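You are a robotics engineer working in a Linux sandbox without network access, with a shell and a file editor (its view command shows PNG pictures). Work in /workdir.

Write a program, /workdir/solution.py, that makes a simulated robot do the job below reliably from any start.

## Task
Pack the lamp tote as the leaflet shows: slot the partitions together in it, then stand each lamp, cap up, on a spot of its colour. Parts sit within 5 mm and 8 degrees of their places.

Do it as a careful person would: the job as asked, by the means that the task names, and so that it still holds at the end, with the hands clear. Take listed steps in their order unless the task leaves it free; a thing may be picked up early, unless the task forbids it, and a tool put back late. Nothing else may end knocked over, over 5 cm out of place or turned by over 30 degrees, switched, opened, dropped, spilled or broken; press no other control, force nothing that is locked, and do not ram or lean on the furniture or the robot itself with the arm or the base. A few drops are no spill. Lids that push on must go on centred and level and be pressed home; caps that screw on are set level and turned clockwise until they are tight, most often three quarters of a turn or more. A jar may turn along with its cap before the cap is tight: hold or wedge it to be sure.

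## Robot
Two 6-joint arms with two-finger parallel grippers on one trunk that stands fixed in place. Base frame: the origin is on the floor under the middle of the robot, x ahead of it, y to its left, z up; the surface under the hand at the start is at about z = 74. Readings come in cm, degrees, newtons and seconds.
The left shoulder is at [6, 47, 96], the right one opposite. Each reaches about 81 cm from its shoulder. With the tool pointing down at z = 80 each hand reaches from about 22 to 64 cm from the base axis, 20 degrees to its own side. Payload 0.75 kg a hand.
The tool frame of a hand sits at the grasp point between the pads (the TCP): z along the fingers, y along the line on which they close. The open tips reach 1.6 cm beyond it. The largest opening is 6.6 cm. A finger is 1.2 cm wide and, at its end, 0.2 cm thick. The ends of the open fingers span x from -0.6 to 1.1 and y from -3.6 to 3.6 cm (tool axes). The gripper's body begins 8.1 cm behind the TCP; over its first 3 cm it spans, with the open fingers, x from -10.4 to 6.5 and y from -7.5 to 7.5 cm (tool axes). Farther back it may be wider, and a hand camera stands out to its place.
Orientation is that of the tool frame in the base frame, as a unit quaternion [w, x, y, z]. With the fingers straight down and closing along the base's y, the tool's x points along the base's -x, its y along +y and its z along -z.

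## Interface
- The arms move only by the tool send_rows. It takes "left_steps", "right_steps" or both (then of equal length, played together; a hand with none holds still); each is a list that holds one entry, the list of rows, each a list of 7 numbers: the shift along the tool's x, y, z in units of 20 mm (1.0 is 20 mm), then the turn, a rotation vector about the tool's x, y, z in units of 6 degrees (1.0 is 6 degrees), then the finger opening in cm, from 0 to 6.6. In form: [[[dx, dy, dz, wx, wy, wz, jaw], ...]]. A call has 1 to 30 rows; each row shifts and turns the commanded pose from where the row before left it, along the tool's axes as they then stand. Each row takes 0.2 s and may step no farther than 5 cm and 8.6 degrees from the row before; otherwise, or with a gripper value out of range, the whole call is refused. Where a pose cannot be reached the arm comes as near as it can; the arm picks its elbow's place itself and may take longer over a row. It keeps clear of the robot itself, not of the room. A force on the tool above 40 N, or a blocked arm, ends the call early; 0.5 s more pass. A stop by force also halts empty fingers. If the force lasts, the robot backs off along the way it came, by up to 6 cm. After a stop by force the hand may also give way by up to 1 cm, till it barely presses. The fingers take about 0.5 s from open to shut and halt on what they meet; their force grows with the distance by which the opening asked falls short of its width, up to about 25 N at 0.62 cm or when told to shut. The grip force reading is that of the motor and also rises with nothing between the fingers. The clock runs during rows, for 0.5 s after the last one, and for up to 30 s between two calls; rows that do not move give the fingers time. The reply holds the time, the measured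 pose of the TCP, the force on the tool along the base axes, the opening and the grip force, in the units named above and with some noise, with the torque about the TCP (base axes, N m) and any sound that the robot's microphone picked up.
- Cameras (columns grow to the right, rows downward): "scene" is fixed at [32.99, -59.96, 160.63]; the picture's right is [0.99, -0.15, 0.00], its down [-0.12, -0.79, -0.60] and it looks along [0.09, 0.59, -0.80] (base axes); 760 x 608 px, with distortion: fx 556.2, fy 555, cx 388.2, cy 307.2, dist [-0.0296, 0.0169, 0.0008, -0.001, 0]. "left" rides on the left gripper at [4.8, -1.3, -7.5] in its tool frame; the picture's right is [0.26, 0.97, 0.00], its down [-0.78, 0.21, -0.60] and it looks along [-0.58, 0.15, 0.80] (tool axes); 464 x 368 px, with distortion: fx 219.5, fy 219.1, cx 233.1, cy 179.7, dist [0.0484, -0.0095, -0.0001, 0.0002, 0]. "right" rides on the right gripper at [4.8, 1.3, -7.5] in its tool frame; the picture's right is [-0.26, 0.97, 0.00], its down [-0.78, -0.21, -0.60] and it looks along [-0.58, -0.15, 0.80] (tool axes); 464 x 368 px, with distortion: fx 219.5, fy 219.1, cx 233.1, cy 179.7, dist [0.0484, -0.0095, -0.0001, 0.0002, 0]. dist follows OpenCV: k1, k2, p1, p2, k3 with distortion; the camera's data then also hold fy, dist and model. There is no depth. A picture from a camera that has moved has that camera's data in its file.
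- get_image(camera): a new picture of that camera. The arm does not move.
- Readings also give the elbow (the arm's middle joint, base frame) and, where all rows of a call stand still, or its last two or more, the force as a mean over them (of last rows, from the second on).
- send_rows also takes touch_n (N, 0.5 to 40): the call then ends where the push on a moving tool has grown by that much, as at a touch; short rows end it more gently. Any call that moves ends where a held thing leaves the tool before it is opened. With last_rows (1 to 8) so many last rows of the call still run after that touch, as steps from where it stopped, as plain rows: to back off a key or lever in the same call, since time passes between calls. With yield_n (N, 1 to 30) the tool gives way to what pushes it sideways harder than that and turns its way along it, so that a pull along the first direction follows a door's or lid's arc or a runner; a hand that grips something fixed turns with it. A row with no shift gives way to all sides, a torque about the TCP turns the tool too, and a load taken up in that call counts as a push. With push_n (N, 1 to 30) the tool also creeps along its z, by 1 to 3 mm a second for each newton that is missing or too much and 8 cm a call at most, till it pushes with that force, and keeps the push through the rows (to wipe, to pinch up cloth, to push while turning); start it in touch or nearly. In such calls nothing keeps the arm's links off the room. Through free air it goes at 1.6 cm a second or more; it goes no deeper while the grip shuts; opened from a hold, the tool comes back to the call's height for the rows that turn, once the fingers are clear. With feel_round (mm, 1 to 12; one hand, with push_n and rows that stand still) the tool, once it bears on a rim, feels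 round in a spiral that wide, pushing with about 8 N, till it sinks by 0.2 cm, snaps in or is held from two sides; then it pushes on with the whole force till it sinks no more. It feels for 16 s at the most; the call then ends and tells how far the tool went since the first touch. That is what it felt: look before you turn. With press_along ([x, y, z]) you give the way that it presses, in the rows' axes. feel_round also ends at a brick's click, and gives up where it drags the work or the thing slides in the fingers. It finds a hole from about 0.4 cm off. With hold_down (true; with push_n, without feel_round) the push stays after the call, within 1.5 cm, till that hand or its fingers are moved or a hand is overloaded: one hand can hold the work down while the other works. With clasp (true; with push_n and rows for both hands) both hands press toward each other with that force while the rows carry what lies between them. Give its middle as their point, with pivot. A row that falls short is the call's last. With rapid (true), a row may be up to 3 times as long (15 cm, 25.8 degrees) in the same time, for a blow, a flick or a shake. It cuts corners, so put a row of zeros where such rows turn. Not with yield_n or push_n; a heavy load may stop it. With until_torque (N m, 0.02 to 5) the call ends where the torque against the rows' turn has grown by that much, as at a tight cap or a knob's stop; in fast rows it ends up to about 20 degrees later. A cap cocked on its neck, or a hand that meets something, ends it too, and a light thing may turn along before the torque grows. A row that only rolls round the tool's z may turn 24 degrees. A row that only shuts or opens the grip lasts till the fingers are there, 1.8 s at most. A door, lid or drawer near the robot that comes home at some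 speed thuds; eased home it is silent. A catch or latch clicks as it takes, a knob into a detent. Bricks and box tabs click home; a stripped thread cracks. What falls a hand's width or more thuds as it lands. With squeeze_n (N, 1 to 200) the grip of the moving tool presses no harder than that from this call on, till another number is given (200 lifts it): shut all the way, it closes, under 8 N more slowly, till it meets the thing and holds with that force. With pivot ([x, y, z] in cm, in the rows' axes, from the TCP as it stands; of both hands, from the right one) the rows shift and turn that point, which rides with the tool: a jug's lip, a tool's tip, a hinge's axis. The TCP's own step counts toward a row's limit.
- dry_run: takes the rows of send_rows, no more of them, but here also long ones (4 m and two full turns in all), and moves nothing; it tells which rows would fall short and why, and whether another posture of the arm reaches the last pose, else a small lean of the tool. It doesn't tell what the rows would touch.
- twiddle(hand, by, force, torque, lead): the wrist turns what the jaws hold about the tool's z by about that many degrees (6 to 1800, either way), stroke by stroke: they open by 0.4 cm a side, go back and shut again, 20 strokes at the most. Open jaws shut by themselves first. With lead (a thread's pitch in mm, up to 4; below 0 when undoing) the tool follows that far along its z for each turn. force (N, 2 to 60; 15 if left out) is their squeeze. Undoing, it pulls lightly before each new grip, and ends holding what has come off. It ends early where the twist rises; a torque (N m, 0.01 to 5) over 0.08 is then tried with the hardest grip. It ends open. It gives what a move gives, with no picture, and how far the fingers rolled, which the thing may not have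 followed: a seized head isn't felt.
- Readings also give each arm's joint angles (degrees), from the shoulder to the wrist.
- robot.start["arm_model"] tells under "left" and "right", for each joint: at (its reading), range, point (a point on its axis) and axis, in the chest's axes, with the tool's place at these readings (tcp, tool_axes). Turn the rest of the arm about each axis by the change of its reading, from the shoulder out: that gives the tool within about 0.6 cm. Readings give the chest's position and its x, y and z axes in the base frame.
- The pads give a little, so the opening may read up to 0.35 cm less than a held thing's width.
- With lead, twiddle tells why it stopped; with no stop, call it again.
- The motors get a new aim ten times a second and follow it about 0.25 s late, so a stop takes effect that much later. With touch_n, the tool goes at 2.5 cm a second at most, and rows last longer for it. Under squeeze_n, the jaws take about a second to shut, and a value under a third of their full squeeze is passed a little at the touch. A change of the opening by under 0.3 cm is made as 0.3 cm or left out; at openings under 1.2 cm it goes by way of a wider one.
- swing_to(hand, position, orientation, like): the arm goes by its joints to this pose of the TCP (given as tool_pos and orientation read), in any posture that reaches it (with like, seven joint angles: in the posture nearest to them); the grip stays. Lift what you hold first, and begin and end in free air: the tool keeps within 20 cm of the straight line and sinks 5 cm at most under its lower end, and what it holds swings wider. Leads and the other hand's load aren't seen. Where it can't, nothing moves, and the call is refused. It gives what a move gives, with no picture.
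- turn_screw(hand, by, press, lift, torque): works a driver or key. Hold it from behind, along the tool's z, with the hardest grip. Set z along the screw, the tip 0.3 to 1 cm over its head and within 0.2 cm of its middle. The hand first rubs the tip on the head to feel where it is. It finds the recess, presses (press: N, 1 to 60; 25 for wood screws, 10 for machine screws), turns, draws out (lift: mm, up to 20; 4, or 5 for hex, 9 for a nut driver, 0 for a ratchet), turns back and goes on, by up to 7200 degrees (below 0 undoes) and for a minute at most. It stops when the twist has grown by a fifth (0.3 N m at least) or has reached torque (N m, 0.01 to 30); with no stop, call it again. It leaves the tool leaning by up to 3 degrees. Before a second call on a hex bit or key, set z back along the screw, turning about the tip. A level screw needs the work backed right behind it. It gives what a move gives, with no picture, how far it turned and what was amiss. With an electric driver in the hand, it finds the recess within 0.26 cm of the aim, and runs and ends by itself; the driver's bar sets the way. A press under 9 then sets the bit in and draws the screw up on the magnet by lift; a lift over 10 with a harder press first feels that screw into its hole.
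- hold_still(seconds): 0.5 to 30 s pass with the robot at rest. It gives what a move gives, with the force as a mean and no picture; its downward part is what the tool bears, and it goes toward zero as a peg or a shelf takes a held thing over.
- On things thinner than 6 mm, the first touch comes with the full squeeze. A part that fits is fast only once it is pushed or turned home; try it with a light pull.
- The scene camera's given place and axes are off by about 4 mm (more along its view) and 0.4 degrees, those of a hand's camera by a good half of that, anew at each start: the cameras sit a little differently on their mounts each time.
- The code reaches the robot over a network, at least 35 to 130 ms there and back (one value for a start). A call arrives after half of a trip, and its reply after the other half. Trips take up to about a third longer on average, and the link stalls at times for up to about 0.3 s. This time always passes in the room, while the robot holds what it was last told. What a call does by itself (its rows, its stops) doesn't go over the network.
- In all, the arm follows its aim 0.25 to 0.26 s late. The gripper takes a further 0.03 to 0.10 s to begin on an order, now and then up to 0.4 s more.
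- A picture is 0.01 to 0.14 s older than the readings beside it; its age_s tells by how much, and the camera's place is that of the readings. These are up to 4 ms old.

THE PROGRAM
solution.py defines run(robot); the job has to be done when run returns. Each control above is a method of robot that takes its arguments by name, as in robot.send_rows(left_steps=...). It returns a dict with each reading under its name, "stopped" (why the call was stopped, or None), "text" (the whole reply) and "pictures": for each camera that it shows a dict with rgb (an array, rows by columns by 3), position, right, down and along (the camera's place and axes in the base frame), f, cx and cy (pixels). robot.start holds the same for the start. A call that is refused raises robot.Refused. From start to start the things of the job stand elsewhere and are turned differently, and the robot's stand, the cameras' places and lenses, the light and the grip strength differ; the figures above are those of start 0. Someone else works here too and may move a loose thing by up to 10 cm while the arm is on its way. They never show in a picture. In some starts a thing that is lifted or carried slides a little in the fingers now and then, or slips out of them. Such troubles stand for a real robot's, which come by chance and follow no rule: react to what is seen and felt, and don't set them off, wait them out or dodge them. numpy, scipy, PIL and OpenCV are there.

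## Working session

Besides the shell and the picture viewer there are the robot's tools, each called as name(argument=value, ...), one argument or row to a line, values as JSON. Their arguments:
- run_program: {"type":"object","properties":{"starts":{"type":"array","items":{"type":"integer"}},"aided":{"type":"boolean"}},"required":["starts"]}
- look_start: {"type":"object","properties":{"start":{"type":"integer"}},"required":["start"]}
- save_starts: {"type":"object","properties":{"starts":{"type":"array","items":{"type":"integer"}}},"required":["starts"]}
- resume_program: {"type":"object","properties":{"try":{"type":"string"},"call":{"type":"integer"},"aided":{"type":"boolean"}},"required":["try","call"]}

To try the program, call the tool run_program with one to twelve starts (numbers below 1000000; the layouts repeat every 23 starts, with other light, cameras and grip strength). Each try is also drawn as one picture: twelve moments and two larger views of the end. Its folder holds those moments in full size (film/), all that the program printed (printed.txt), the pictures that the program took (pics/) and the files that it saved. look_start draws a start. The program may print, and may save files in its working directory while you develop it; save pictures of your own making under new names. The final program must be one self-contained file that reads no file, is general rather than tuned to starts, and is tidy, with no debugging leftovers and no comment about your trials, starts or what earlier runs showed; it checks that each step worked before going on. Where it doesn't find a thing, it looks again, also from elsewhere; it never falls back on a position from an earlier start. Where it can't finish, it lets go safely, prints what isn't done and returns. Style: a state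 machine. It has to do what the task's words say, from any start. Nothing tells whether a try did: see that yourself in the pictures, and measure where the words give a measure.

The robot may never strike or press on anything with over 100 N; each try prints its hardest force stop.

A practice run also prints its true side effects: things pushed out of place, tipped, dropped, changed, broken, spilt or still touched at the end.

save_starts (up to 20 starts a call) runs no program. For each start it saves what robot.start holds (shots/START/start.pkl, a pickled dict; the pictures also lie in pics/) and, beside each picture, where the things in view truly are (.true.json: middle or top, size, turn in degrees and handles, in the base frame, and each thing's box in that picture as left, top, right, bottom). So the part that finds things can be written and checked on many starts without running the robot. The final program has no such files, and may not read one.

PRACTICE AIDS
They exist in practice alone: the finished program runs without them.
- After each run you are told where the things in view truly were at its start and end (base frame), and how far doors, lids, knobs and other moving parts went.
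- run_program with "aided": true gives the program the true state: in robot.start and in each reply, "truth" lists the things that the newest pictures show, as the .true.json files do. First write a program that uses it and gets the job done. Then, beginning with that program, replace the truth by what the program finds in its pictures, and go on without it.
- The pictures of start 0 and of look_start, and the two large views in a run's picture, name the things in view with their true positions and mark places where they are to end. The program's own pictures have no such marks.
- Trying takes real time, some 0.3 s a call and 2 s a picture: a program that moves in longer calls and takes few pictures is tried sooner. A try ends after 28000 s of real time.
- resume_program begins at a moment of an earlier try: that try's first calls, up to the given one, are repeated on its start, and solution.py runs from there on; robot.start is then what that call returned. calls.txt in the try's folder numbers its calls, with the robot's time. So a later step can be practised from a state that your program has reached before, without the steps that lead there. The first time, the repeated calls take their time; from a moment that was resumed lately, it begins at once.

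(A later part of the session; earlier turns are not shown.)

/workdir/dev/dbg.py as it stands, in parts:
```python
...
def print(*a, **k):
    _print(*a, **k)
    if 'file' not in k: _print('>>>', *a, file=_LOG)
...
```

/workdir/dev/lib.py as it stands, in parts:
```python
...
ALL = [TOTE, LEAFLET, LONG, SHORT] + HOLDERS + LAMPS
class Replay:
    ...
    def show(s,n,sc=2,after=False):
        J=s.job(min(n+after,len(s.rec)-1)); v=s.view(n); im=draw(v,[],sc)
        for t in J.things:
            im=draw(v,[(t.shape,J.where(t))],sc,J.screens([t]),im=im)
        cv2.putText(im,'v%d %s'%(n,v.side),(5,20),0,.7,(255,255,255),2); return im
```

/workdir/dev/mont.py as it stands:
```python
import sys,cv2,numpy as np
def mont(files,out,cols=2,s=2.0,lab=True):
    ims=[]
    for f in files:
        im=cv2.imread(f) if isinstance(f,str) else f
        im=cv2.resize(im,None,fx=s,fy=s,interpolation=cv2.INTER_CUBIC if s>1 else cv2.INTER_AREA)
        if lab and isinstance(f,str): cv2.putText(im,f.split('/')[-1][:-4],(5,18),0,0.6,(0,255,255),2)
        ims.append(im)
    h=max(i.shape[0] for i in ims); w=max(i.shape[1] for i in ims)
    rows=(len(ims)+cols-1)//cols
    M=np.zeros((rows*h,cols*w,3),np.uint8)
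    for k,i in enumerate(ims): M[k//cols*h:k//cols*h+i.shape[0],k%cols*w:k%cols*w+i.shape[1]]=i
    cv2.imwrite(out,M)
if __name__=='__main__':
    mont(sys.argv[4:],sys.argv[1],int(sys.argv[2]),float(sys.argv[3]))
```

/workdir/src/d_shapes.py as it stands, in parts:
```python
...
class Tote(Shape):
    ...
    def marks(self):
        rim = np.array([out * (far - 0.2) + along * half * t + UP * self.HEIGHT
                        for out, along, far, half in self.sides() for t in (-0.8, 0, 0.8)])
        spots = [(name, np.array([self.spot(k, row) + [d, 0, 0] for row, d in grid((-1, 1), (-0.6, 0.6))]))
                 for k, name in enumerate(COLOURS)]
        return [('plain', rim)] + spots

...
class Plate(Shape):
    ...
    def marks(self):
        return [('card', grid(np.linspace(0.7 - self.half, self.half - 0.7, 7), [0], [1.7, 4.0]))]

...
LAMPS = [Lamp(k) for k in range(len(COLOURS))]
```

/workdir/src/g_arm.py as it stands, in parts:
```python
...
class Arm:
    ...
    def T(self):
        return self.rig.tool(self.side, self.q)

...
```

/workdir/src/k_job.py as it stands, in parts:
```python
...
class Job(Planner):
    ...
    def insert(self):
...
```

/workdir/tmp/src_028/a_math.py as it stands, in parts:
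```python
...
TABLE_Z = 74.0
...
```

```bash
cd /workdir && cp solution.py tmp/solution_031.py && cp -r src tmp/src_031 && cat dev/dbg.py dev/chk.py dev/show.py dev/build.py; cat runs/031_start3006/pics/007_right.json 2>/dev/null | head -50; ls runs/031_start3006/pics | grep png | tr '\n' ' '
```

```text
import pickle, time
np.set_printoptions(precision=2, suppress=True, linewidth=200)
_LOG = open('log.txt', 'w')
def _log(*a):
    print(*a, file=_LOG); _LOG.flush()
_S = dict(truth=None, n=0, calls=0, job=None, clock=0, pics=0)
_KEY = {'tote': 'tote', 'long': 'long partition', 'short': 'short partition'}
def _truth(shape, T):
    if not _S['truth']: return ''
    c = apply(T, [0, 0, {'tote': 2.7}.get(shape.name, getattr(shape, 'HEIGHT', 0) / 2)])
    w = shape.name.split()[0]
    ts = [t for t in _S['truth'] if (t['name'].startswith(w) or w == 'tote' and 'tote' in t['name'])]
    if not ts: return 'no truth'
    t = min(ts, key=lambda t: np.linalg.norm(c - t['centre']))
    return 'est-true %s dyaw %.1f tilt %.1f/%s' % (c - t['centre'], 0 if shape.round else wrap(2 * (flat_of(T)[2] - t['yaw'] * DEG)) / 2 / DEG, np.degrees(np.arccos(min(1, T[2, 2]))), t.get('tilt'))
class _Robot:
    def __init__(s, r): s.r = r; s.start = r.start; s.Refused = r.Refused
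    def __getattr__(s, n):
        f = getattr(s.r, n)
        def g(**k):
            try: o = f(**k)
            except s.Refused as e:
                _log('   REFUSED', n, e); raise
            _S['calls'] += 1
            if o.get('truth'): _S['truth'] = o['truth']
            if 'clock' in o: _S['clock'] = o['clock']
            if o.get('stopped') or 'out of reach' in o['text']: _log('   STOPPED', n, o['stopped'], [l for l in o['text'].split('\n') if l.split(':')[0].strip() not in o])
            elif n != 'get_image':
                extra = [l for l in o['text'].split('\n') if not l.split(':')[0].strip() in o and l.strip()]
                if extra and extra != _S.get('extra'): _log('   text', extra)
                _S['extra'] = extra
            if n == 'get_image': _S['pic'] = o['pictures'][k['camera']]['rgb']; _S['pics'] += 1
            else: _S['reply'] = o
            return o
        return g
def _wrap(cls, name, after=None, before=None):
    f = getattr(cls, name)
    def g(self, *a, **k):
        if before: before(self, *a, **k)
        r = f(self, *a, **k)
        if after: after(self, r, *a, **k)
        return r
    g.__name__ = name
    setattr(cls, name, g)
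_ALL = [TOTE, LEAFLET, LONG, SHORT] + HOLDERS + LAMPS
def _state(J):
    ix = lambda t: None if t is None else J.things.index(t)
    return dict(x=J.rig.x.copy(), P=J.rig.P.copy(), mat=J.mat.copy(),
                things=[(_ALL.index(t.shape), t.T, ix(t.base), t.cov) for t in J.things],
                arms=[dict(q=a.q, width=a.width, jaw=a.jaw, load=ix(a.load), hold=a.hold) for a in J.arms])
def _snapped(J, v, *a):
    v.n = _S['n']; _S['n'] += 1
    d = {k: x for k, x in v.__dict__.items() if k not in ('rgb', '_kinds', 'blocked')}
    pickle.dump(dict(view=d, png=cv2.imencode('.jpg', np.asarray(_S['pic'])[..., :3], [1, 97, cv2.IMWRITE_JPEG_SAMPLING_FACTOR, cv2.IMWRITE_JPEG_SAMPLING_FACTOR_444])[1], blocked=cv2.imencode('.png', v.blocked)[1], state=_state(J), truth=_S['truth'], call=_S['calls']), _VIEWS); _VIEWS.flush()
_VIEWS = open('views.pkl', 'wb')
_wrap(Looker, 'snap', _snapped); _wrap(Looker, 'overview', _snapped)
_fi = Fit.__init__
def _fit(self, *a, **k):
    _fi(self, *a, **k); _S['fit'] = self
Fit.__init__ = _fit
_wrap(Rig, 'learn', before=lambda r, fn, fit: _S.update(tf=(fit.hits, fit.seen, twist_between(r.tote, fit.T) / ([DEG] * 3 + [1] * 3))))
_wrap(Looker, 'track_tote', lambda J, r, v: _log('   v%d %s tote' % (v.n, v.side), r, *(('%d/%d' % _S['tf'][:2], _S['tf'][2], 'jumps', J.tote_jumps, _truth(TOTE, J.rig.tote)) if r else ('%d/%d' % (_S['fit'].hits, _S['fit'].seen),))))
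_wrap(Looker, 'review', lambda J, r, v, *a: _log('   v%d confirms' % v.n, [t.shape.name[:6] for t in v.confirms], 'missing', [s.name for s in J.missing()]))
_wrap(Looker, 'fit_load', before=lambda J, arm, vs, *a: _S.update(hold=arm.hold),
      after=lambda J, r, arm, vs, *a: _log('   v%s load' % [v.n for v in vs], arm.hold is not _S['hold'], '%d/%d' % (_S['fit'].hits, _S['fit'].seen), 'slid', twist_between(np.eye(4), pose(None, -PAD * UP) @ arm.hold @ inv(_S['hold']) @ pose(None, PAD * UP)) / ([DEG] * 3 + [1] * 3), 'w', arm.width, _truth(arm.load.shape, J.where(arm.load))))
_wrap(Arm, 'settle', before=lambda a, T, *r: _S.update(m0=(a.miss(T), _S['calls'])), after=lambda a, r, T, *x: _log('   settle %.2f -> %.2f in %d' % (_S['m0'][0], a.miss(T), _S['calls'] - _S['m0'][1])))
_wrap(Arm, 'grip', lambda a, r, *x: _log('   grip', a.side, x, 'width', a.width, 'force', _S['reply'][a.side + '_finger_force']))
_wrap(Job, 'lower', lambda J, r, arm, P: _log('   lower', r, 'off', (lambda x: np.r_[P[:3, :3].T @ x[:3] / DEG, P[:3, :3].T @ x[3:]])(twist_between(P, J.where(arm.load))), 'F', _S['reply'][arm.side + '_contact_force']))
_wrap(Looker, 'add_lamp', lambda J, r, vs, lamp, g: _log('   v%s add_lamp' % [v.n for v in vs], lamp.name, len(g), lamp not in J.missing(), _truth(lamp, J.where(J.things[-1]))))
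_wrap(Looker, 'recheck', lambda J, r, vs: _log('   packed', ' '.join('%s %.2f/%.1f' % (t.shape.name[:2], *min(g.error(t.T) for s in STEPS for g in s if g.shape is t.shape)) for t in J.contents(J.tote))))
def _acc(t):
    G = t.grip; p = apply(G, PAD * UP)
    return '%s x %.1f z %.1f tilt %.0f flip %d lean %.0f cost %.2f' % (t.arm.side, p[0], p[2], np.degrees(np.arccos(-G[2, 2])), G[1, 1] < 0, np.degrees(np.arccos(min(1, t.turn[2, 2]))), t.cost)
def _enter(name):
    def before(J):
        _log('%s t=%.0f call=%d cpu=%.0f' % (name.upper(), _S['clock'], _S['calls'], time.process_time()), *((J.thing.shape.name, J.where(J.thing)[:3, 3], _acc(J.take), 'goal', J.goal and J.goal.T[:2, 3]) if name == 'fetch' else (_acc(J.put),) if name == 'insert' else ()))
    return before
for _n in _STATES if '_STATES' in globals() else ('calibrate', 'survey', 'choose', 'fetch', 'tow', 'carry', 'set_down', 'hand_over', 'insert', 'recover', 'search', 'inspect', 'finish'):
    if hasattr(Job, _n): _wrap(Job, _n, before=_enter(_n))
_print = print
def print(*a, **k):
    _print(*a, **k)
    if 'file' not in k: _print('>>>', *a, file=_LOG)
def run(robot):
    pickle.dump({k: v for k, v in robot.start.items()}, open('start.pkl', 'wb'))
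    J = Job(_Robot(robot))
    try:
        J.execute()
    except Exception:
        import traceback; print(traceback.format_exc())
    print('calls', _S['calls'], 'pics', _S['pics'], 'clock', _S['clock'], 'cpu %.0f' % time.process_time())
    for t in J.things: _log(t.shape.name, J.where(t)[:3, 3], flat_of(J.where(t))[2] / DEG)

_FOL = open('follow.pkl', 'wb')
def _fb(a, path, learn=True): _S['fb'] = (a.q.copy(), None if a.order is None else a.order.copy(), a.lean.copy(), a.trim.copy(), _S['clock'])
def _fa(a, r, path, learn=True): pickle.dump((a.side, _S['fb'], np.array(path), a.order, a.q.copy(), learn, a.load is not None, _S['clock']), _FOL); _FOL.flush()
_wrap(Arm, 'follow', _fa, _fb)
"""errors of the packed things by the last truth of each"""
import sys; sys.path.insert(0,'/workdir/dev')
from lib import *
def errs(truth):
    tote=[t for t in truth if 'tote' in t['name']]
    if not tote: return {}
    T=tp(tote[0]); out={}
    for k,g in enumerate(g for s in STEPS for g in s):
        w=g.shape.name.split()[0]; c=apply(T@g.T,[0,0,g.shape.HEIGHT/2])
        ts=[t for t in truth if t['name'].startswith(w) and np.linalg.norm(c-t['centre'])<2]
        if ts:
            t=ts[0]; d=T[:3,:3].T@(t['centre']-c); a=0 if g.shape.round else wrap(2*(t['yaw']*DEG-flat_of(T@g.T)[2]))/2/DEG
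            out[k]=(w[:2],d,a,t['tilt'])
    return out
def line(e): return ' '.join('%s(%.1f,%.1f%s%s)'%(w,d[0],d[1],'' if w not in('sh','lo') else ' %.0fd'%a,' t%d'%t if t>1 else '') for w,d,a,t in (e[k] for k in sorted(e)))
if __name__=='__main__':
  for run in sys.argv[1:]:
    r=Replay(run.split(':')[0]); e={}
    for n,x in enumerate(r.rec):
        new=errs(x['truth'] or []); e.update(new)
        if ':' in run and int(run.split(':')[1])<=n<=int(run.split(':')[2]): print(n,x['view']['side'][0],line(new))
    print(run,len(e),'max %.2f %.0f'%(max(np.linalg.norm(v[1]) for v in e.values()),max(max(abs(v[2]),v[3]) for v in e.values())),line(e))
import sys; sys.path.insert(0,'/workdir/dev')
from lib import *
r=Replay(int(sys.argv[1]) if sys.argv[1].isdigit() else sys.argv[1]); ns=sys.argv[2:]
sc=1.4 if len(ns)<=4 else 1.0
ims=[r.show(int(n.rstrip('+')),sc,n.endswith('+')) for n in ns]
h,w=368*sc,464*sc
mont([cv2.resize(i,(int(w),int(h))) for i in ims],'/workdir/tmp/a.png',2 if len(ns)<=4 else 3,1)
import sys,glob
s=''.join(open(f).read() for f in sorted(glob.glob('/workdir/src/*.py')))
for f in sys.argv[1:]: s+='\n\n'+open(f).read()
open('/workdir/solution.py','w').write(s.rstrip()+'\n')
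compile(s,'solution.py','exec')
{"position": [29.35, -6.19, 105.33], "right": [-0.1768, 0.9842, -0.0018], "down": [0.7897, 0.1429, 0.5967], "along": [0.5875, 0.1041, -0.8025], "f": 219.5, "cx": 233.1, "cy": 179.7, "fy": 219.1, "dist": [0.0484, -0.0095, -0.0001, 0.0002, 0], "model": "radial", "age_s": 0.126}000_left.png 000_right.png 000_scene.png 001_scene.png 007_right.png 010_right.png 014_right.png 019_right.png 023_right.png 027_right.png 031_right.png 038_left.png 042_left.png 046_left.png 050_left.png 053_left.png 055_left.png 059_left.png 062_left.png 064_right.png 067_right.png 069_left.png 072_left.png 074_right.png 077_left.png 079_left.png 082_right.png 085_right.png 088_right.png 099_left.png 100_right.png 102_left.png 103_right.png 110_left.png 111_right.png 114_left.png 115_right.png 119_left.png 120_right.png 123_left.png 124_right.png 129_right.png 131_right.png 142_left.png 143_right.png 150_left.png 151_right.png 155_left.png 156_right.png 159_left.png 160_right.png 163_right.png 166_right.png 173_left.png 174_right.png 185_left.png 186_right.png 189_left.png 190_right.png 193_left.png 194_right.png 197_right.png 200_right.png 206_left.png 207_right.png 211_left.png 212_right.png 215_left.png 216_right.png 219_left.png 220_right.png 223_right.png 225_right.png 232_left.png 233_right.png 237_left.png 238_right.png 242_left.png 243_right.png 246_left.png 247_right.png 251_right.png 253_right.png 259_right.png 265_left.png 266_right.png 276_left.png 277_right.png 280_left.png 281_right.png 285_left.png 287_left.png 291_left.png 298_right.png 299_left.png 304_right.png 305_left.png 308_right.png 309_left.png 313_left.png 315_left.png 319_left.png 328_right.png 329_left.png 336_right.png 337_left.png 340_right.png 341_left.png 345_left.png 347_left.png 351_left.png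 355_right.png 356_left.png 361_right.png 362_left.png 365_right.png 366_left.png 369_left.png 371_left.png 375_left.png 380_right.png 381_left.png 385_right.png 386_left.png 389_right.png 390_left.png 395_right.png 397_right.png 402_right.png 406_left.png 407_right.png 416_left.png 417_right.png 421_left.png 422_right.png 425_right.png 427_right.png 432_right.png 436_left.png 437_right.png 443_left.png 444_right.png 447_left.png 448_right.png 454_right.png 456_right.png 459_right.png 461_right.png 464_right.png 467_right.png 471_right.png 474_left.png 475_right.png 479_left.png 480_right.png 483_left.png 484_right.png 487_left.png 489_left.png 495_left.png 500_right.png 501_left.png 508_right.png 509_left.png 512_right.png 513_left.png 517_left.png 519_left.png 523_left.png 525_left.png 530_left.png 535_right.png 537_right.png 545_right.png 549_left.png 550_right.png 554_left.png 555_right.png 558_left.png 559_right.png 561_right.png 564_left.png 567_right.png 569_right.png 
```

```bash
cd /workdir && cat > dev/lost.py <<'EOF'
"""table lamps that vanish from the list between two views while the truth still has them there; and phantoms"""
import sys; sys.path.insert(0,'/workdir/dev')
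from lib import *
for d in sorted(sum((glob.glob('/workdir/runs/'+a) for a in sys.argv[1:]),[])):
    r=Replay(d.split('/')[-1]); out=[]
    def lamps(st): return [(k,T[:2,3]) for k,T,b,c in st['things'] if ALL[k] in LAMPS and b is None and abs(T[2,3]-TABLE_Z)<1 and T[0,3]>10]
    def cnt(st,k): return sum(1 for j,*_ in st['things'] if j==k)
    for n in range(len(r.rec)-1):
        a,b=r.rec[n]['state'],r.rec[n+1]['state']
        for k,p in lamps(a):
            if not any(j==k and np.linalg.norm(p-q)<3 for j,q in lamps(b)) and cnt(b,k)<cnt(a,k):
                tr=[t for m in range(max(0,n-3),min(len(r.rec),n+4)) for t in r.rec[m]['truth'] or [] if t['name'].startswith(ALL[k].name.split()[0]) and np.linalg.norm(np.array(t['centre'][:2])-p)<2]
                out.append((n,ALL[k].name,p.round(1).tolist(),'REAL' if tr else 'phantom/moved'))
    print(d.split('/')[-1],out)
EOF
python dev/lost.py '028_*' '029_*'; python - <<'EOF'
import sys; sys.path.insert(0,'/workdir/dev')
from mont import mont
f=['/workdir/runs/031_start3006/pics/%s.png'%n for n in '082_right 085_right 088_right 129_right 131_right 163_right 166_right 197_right 200_right 223_right 225_right 251_right'.split()]
mont(f,'/workdir/tmp/a.png',4,0.9)
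EOF
```

```text
028_start2009 []
028_start2013 []
028_start2014 []
028_start2015 []
028_start2016 []
028_start2017 []
028_start2018 []
028_start2019 [(131, 'blue lamp', [60.5, 23.0], 'REAL')]
028_start2020 []
028_start2021 []
028_start2022 []
028_start2023 []
029_start2009 []
029_start2019 [(86, 'red lamp', [32.7, -30.4], 'REAL')]
029_start2024 []
029_start2025 []
029_start2026 []
029_start2027 []
029_start2028 []
029_start2029 []
029_start2030 []
029_start2031 []
029_start2033 []
029_start2034 []
```

View /workdir/tmp/a.png

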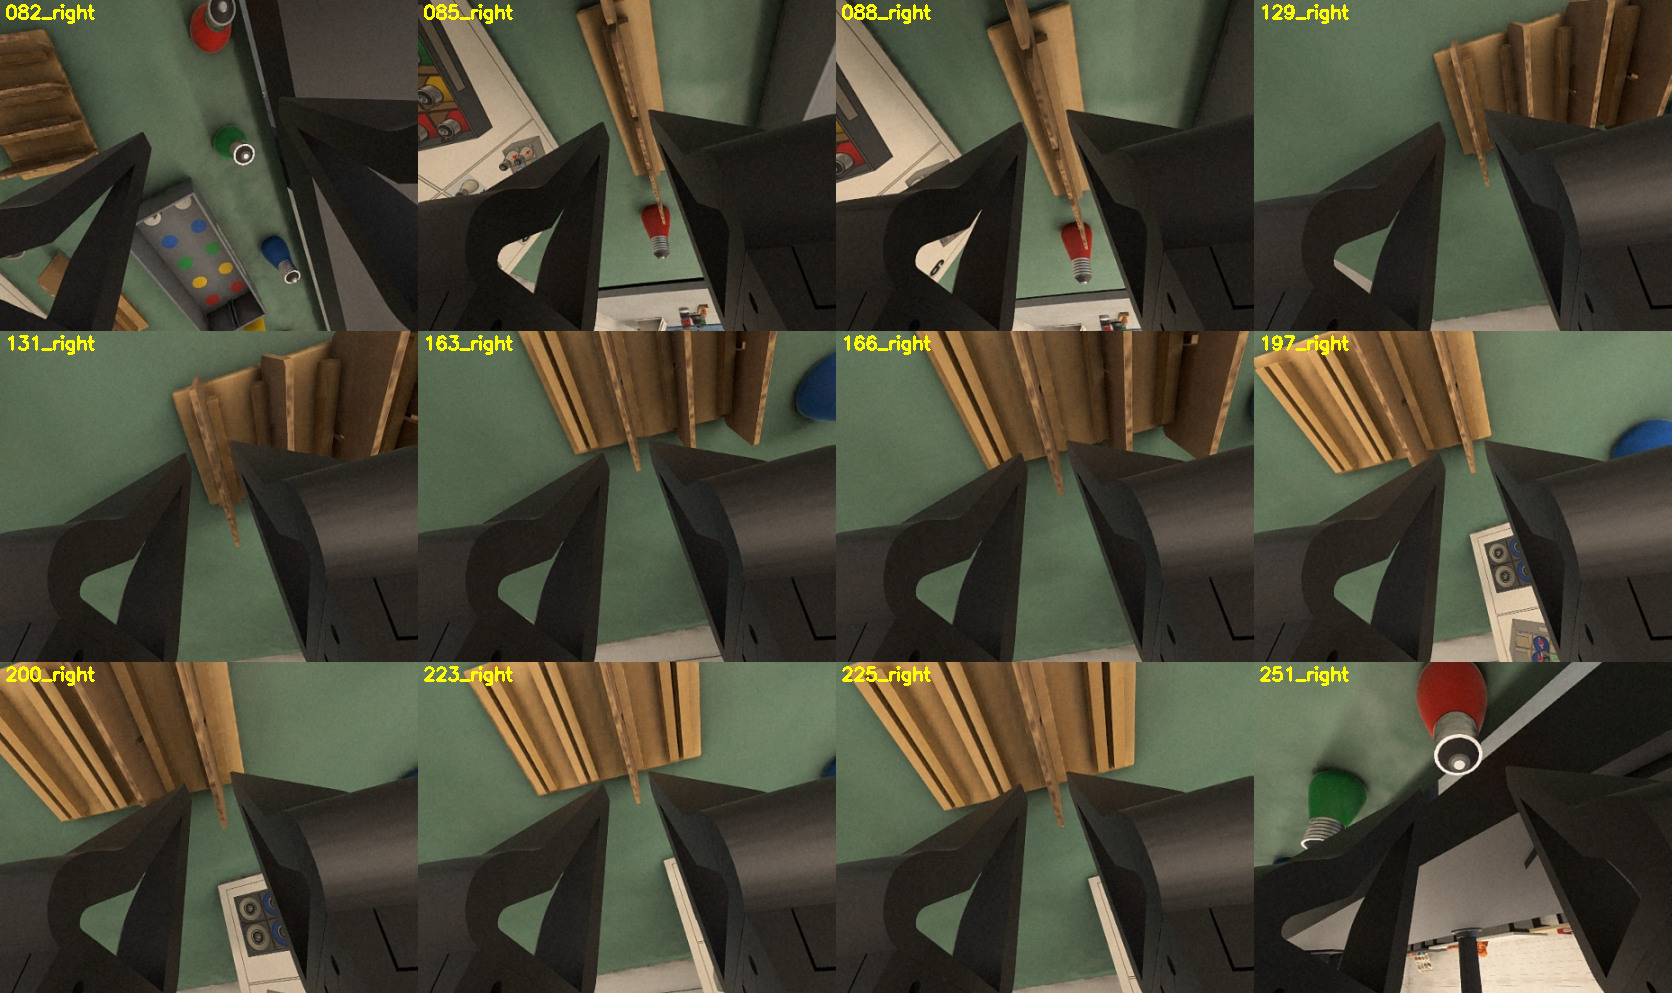

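```bash
cd /workdir && grep -n -B6 -A6 "v131 " runs/028_start2019/log.txt | cut -c1-170 | head -40; grep -n -B6 -A6 "v86 " runs/029_start2019/log.txt | cut -c1-170| head -40; python - <<'EOF'
import sys; sys.path.insert(0,'/workdir/dev')
from lib import *
ims=[Replay('028_start2019').show(131,1.4),Replay('029_start2019').show(86,1.4)]
mont([cv2.resize(i,(650,515)) for i in ims],'/workdir/tmp/a.png',2,1)
print([ (k,len(M)) for k,M in LAMPS[3].marks()])
EOF
grep -n "def marks" -A14 src/d_shapes.py | head -120; grep -n "def lookup" -A14 src/c_view.py
```

```text
327-   v129 left tote True 127/139 [ 0.01  0.03 -0.1   0.02  0.04 -0.01] jumps 0 est-true [0.21 0.23 0.  ] dyaw -0.3 tilt 0.0/0
328-   packed ye 0.10/0.2 gr 0.14/0.0 sh 0.19/0.8 sh 0.09/0.3 sh 0.18/2.9 sh 0.12/0.8 re 0.12/0.2 gr 0.18/0.1 re 0.16/0.1 ye 0.18/0.0 lo 0.13/0.8
329-CHOOSE t=760 call=336 cpu=36
330-FETCH t=760 call=336 cpu=37 blue lamp [60.42 22.92 74.  ] left x 0.0 z 6.2 tilt 20 flip 0 lean 0 cost 0.00 goal [ 5.7  -2.85]
331-   v130 left tote None 0/0
332-   v130 confirms ['blue l'] missing []
333:   v131 left tote None 0/0
334:   v131 confirms ['blue l'] missing []
335-   settle 0.22 -> 0.07 in 1
336-   settle 0.13 -> 0.13 in 0
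337-   grip left (0, 24) width 2.44 force 20.6
338-   STOPPED send_rows stopped in row 11 (left hand): the held thing left the tool; the commanded pose is now the measured one []
339->>> Trouble in fetch: the left arm was stopped: stopped in row 11 (left hand): the held thing left the tool; the commanded pose is now the measured one
340-RECOVER t=778 call=344 cpu=38
202-   grip left (3.8000000000000003,) width 3.81 force 0.1
203-   v84 right tote True 137/193 [-0.02  0.03 -0.04  0.   -0.   -0.01] jumps 0 est-true [0.19 0.21 0.  ] dyaw -0.3 tilt 0.0/0
204-   v85 left tote True 127/132 [-0.    0.    0.07  0.02 -0.02  0.  ] jumps 0 est-true [0.2 0.2 0. ] dyaw -0.3 tilt 0.0/0
205-   packed sh 0.10/0.8 sh 0.06/0.8 sh 0.11/0.2 sh 0.16/0.2 re 0.12/0.0 lo 0.12/0.7
206-CHOOSE t=497 call=225 cpu=31
207-FETCH t=497 call=225 cpu=32 red lamp [ 32.68 -30.39  74.  ] right x 0.0 z 6.2 tilt 10 flip 0 lean 0 cost 0.12 goal [-11.4   -2.85]
208:   v86 right tote True 242/250 [-0.03 -0.01 -0.03  0.11  0.04  0.01] jumps 0 est-true [0.25 0.2  0.  ] dyaw -0.2 tilt 0.0/0
209:   v86 confirms ['yellow'] missing ['red lamp']
210->>> Trouble in fetch: the red lamp is not seen in its place
211-RECOVER t=509 call=229 cpu=32
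212-SEARCH t=516 call=233 cpu=32
213-   v87 right tote True 235/268 [ 0.03 -0.   -0.15  0.01  0.07  0.  ] jumps 0 est-true [0.25 0.21 0.  ] dyaw -0.3 tilt 0.0/0
214-   v87 confirms ['wide h', 'yellow', 'narrow', 'red la'] missing []
215-   v88 right tote True 77/83 [ 0.   -0.01 -0.13  0.03  0.03 -0.  ] jumps 0 est-true [0.25 0.22 0.  ] dyaw -0.3 tilt 0.0/0
[('blue', 5), ('plain', 2), ('mat', 4)]
34:    def marks(self):
35-        rim = np.array([out * (far - 0.2) + along * half * t + UP * self.HEIGHT
36-                        for out, along, far, half in self.sides() for t in (-0.8, 0, 0.8)])
37-        spots = [(name, np.array([self.spot(k, row) + [d, 0, 0] for row, d in grid((-1, 1), (-0.6, 0.6))]))
38-                 for k, name in enumerate(COLOURS)]
39-        return [('plain', rim)] + spots
40-
41-    def sides(self):
42-        for axis, sign in itertools.product((0, 1), (-1, 1)):
43-            yield np.eye(3)[axis] * sign, np.eye(3)[1 - axis], self.HALF[axis], self.HALF[1 - axis]
44-
45-    def boxes(self, T):
46-        walls = []
47-        for out, along, far, half in self.sides():
48-            a, b = out * (far - self.WALL) - along * half, out * far + along * half + UP * self.HEIGHT
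--
127:    def marks(self):
128-        return [('card', grid(np.linspace(0.7 - self.half, self.half - 0.7, 7), [0], [1.7, 4.0]))]
129-
130-    def outline(self, eye):
131-        edges = Outline()
132-        across = np.array([0.0, 1, 0])
133-        for a, b in zip(self.rim, np.roll(self.rim, -1, 0)):
134-            out = unit(np.cross(across, b - a))
135-            in_slot = abs(a[0]) < self.half - 1 and min(a[2], b[2]) > 0.5 and max(a[2], b[2]) < 4.5
136-            if in_slot and abs(eye[0] - a[0]) > 0.5 * abs(eye[1]):
137-                continue
138-            for side in (-1, 1):
139-                if (eye[1] * side > self.HALF_THICK) != (out @ (eye - a) > 0):
140-                    face = across * side * self.HALF_THICK
141-                    edges.line(a + face, b + face, -out - across * side, BROWN, 0.8 if in_slot else 0.4, 0.35)
--
162:    def marks(self):
163-        inner, outer = self.half - 0.7, self.half + 1.2
164-        corners = grid((-1, 1), (-1, 1))
165-        return [('card', np.c_[grid((-1, 0, 1), (-1, 0, 1)) * inner, np.full(9, self.BASE)]),
166-                ('mat', np.c_[corners * outer, np.zeros(4)])]
167-
168-    def outline(self, eye):
169-        edges = Outline()
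170-        for axis, sign in itertools.product((0, 1), (-1, 1)):
171-            out, along = np.eye(3)[axis] * sign, np.eye(3)[1 - axis] * (self.half[1 - axis] - 0.3)
172-            facing = eye @ out > self.half[axis]
173-            middle = out * self.half[axis] + UP * (0 if facing else self.BASE)
174-            edges.line(middle - along, middle + along, UP if facing else -out, BROWN, 0.9 if facing else 0.4)
175-        return edges
176-
--
187:    def marks(self):
188-        return [(kind, apply(local, M)) for shape, local in self.members for kind, M in shape.marks()]
189-
190-    def outline(self, eye):
191-        edges = Outline()
192-        for shape, local in self.members:
193-            S = shape.outline(apply(inv(local), eye)).table()
194-            edges.rows.append(np.hstack([apply(local, S[:, :3]), S[:, 3:6] @ local[:3, :3].T,
195-                                         S[:, 6:9] @ local[:3, :3].T, S[:, 9:]]))
196-        return edges
197-
198-
199-class Lamp(Shape):
200-    """Origin in the middle of its face, z toward the cap."""
201-
--
249:    def marks(self):
250-        return [(COLOURS[self.colour], np.array([[1.7, 0, 1], [-1.7, 0, 1], [0, 1.7, 1], [0, -1.7, 1], [0, 0, 2.5]])),
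251-                ('plain', np.array([[0, 0, 6.0], [0, 0, 7.2]])), ('mat', grid((-2.8, 2.8), (-2.8, 2.8), [0]))]
252-
253-    def glass(self, eye):
254-        """Points of the glass that face an eye and are not behind the cap."""
255-        k, angle = grid(np.arange(60, 300, 34), np.arange(12) * np.pi / 6).T
256-        k, radial = k.astype(int), np.array([heading(a) for a in angle])
257-        P = radial * self.r[k, None] + np.outer(self.z[k], UP)
258-        facing = (unit(radial - np.outer(self.slope[k], UP)) * unit(eye - P)).sum(1) > 0.2
259-        return P[facing & ~hidden(eye, P, self.boxes(np.eye(4))[-1:])]
260-
261-    def side_marks(self):
262-        return [(COLOURS[self.colour], np.array([[0, 1.6, 1], [0, -1.6, 1], [0, 0, 0.7], [0, 0, 2.4], [0, 0, 3.8]])),
263-                ('plain', np.array([[0, 0, 5.8], [0, 0, 6.4], [0, 0, 7.0]])), ('mat', grid([0], (-2.6, 2.6), [6.2]))]
--
318:    def marks(self):
319-        along = np.linspace(-19, 19, 9)
320-        border = np.vstack([grid([0], along, [0.8]), grid([0], (-20, 20), (4, 8, 14, 20)),
321-                            grid([0], along[1::2], [24])])
322-        return [('white', apply(self.BOARD, border)),
323-                ('mat', np.vstack([grid([-1.8], along, [0]), grid((1, 4), (-23, 23), [0])]))]
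324-
325-    def outline(self, eye):
326-        edges = Outline()
327-        a, b = apply(self.BOARD, grid([0], (-self.HALF, self.HALF), [0]))
328-        edges.line(a, b, self.BOARD[:3, 2], BRIGHT, 1.0, 1.0)
329-        for foot in (a, b):
330-            if (eye[1] - foot[1]) * foot[1] < 0:
331-                edges.line(foot, foot + 7 * self.BOARD[:3, 2], -foot * [0, 1, 0], BRIGHT, 1.0)
332-        return edges
59:    def lookup(self, image, uv):
60-        """The image's values at these pixels and whether each is in the picture and unblocked."""
61-        ij = np.rint(uv).astype(int)
62-        inside = (ij >= 2).all(-1) & (ij < self.size - 2).all(-1)
63-        i, j = np.clip(ij[..., 0], 0, self.size[0] - 1), np.clip(ij[..., 1], 0, self.size[1] - 1)
64-        return image[j, i], inside & (self.blocked[j, i] == 0)
65-
66-    def sees(self, P):
67-        return self.lookup(self.blocked, self.project(P))[1]
68-
69-    def block(self, corners, margin):
70-        """Mask out the picture of a convex body."""
71-        pairs = np.array(list(itertools.combinations(range(len(corners)), 2)))
72-        t = np.linspace(0, 1, 6)[:, None, None]
73-        P = (corners[pairs[:, 0]] * t + corners[pairs[:, 1]] * (1 - t)).reshape(-1, 3)
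```

View /workdir/tmp/a.png

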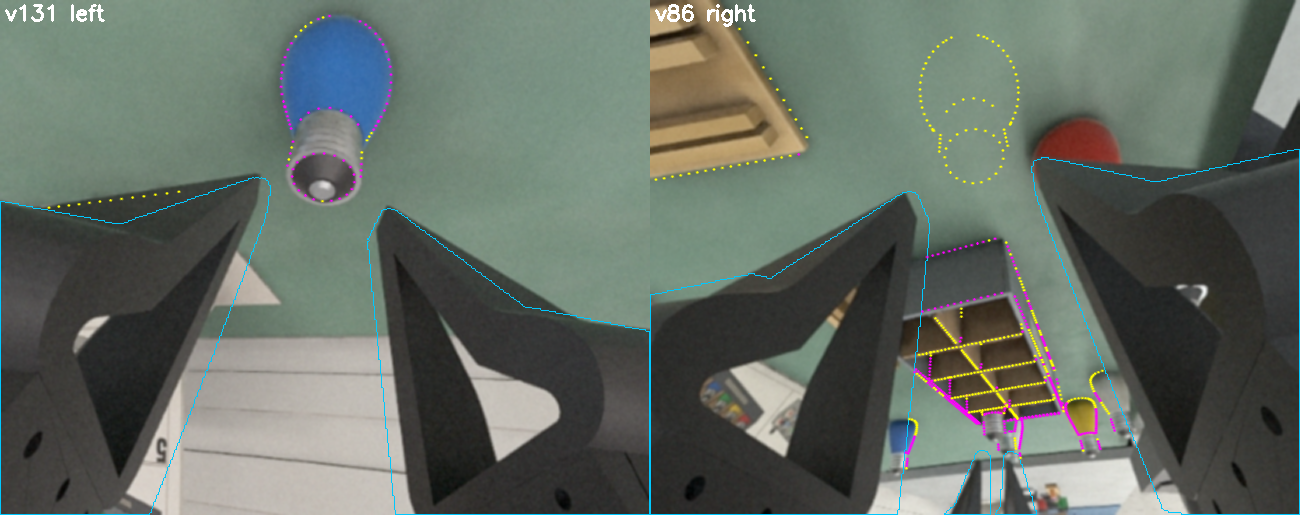

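```bash
cd /workdir && python dev/build.py dev/dbg.py
```

```text
(no output)
```

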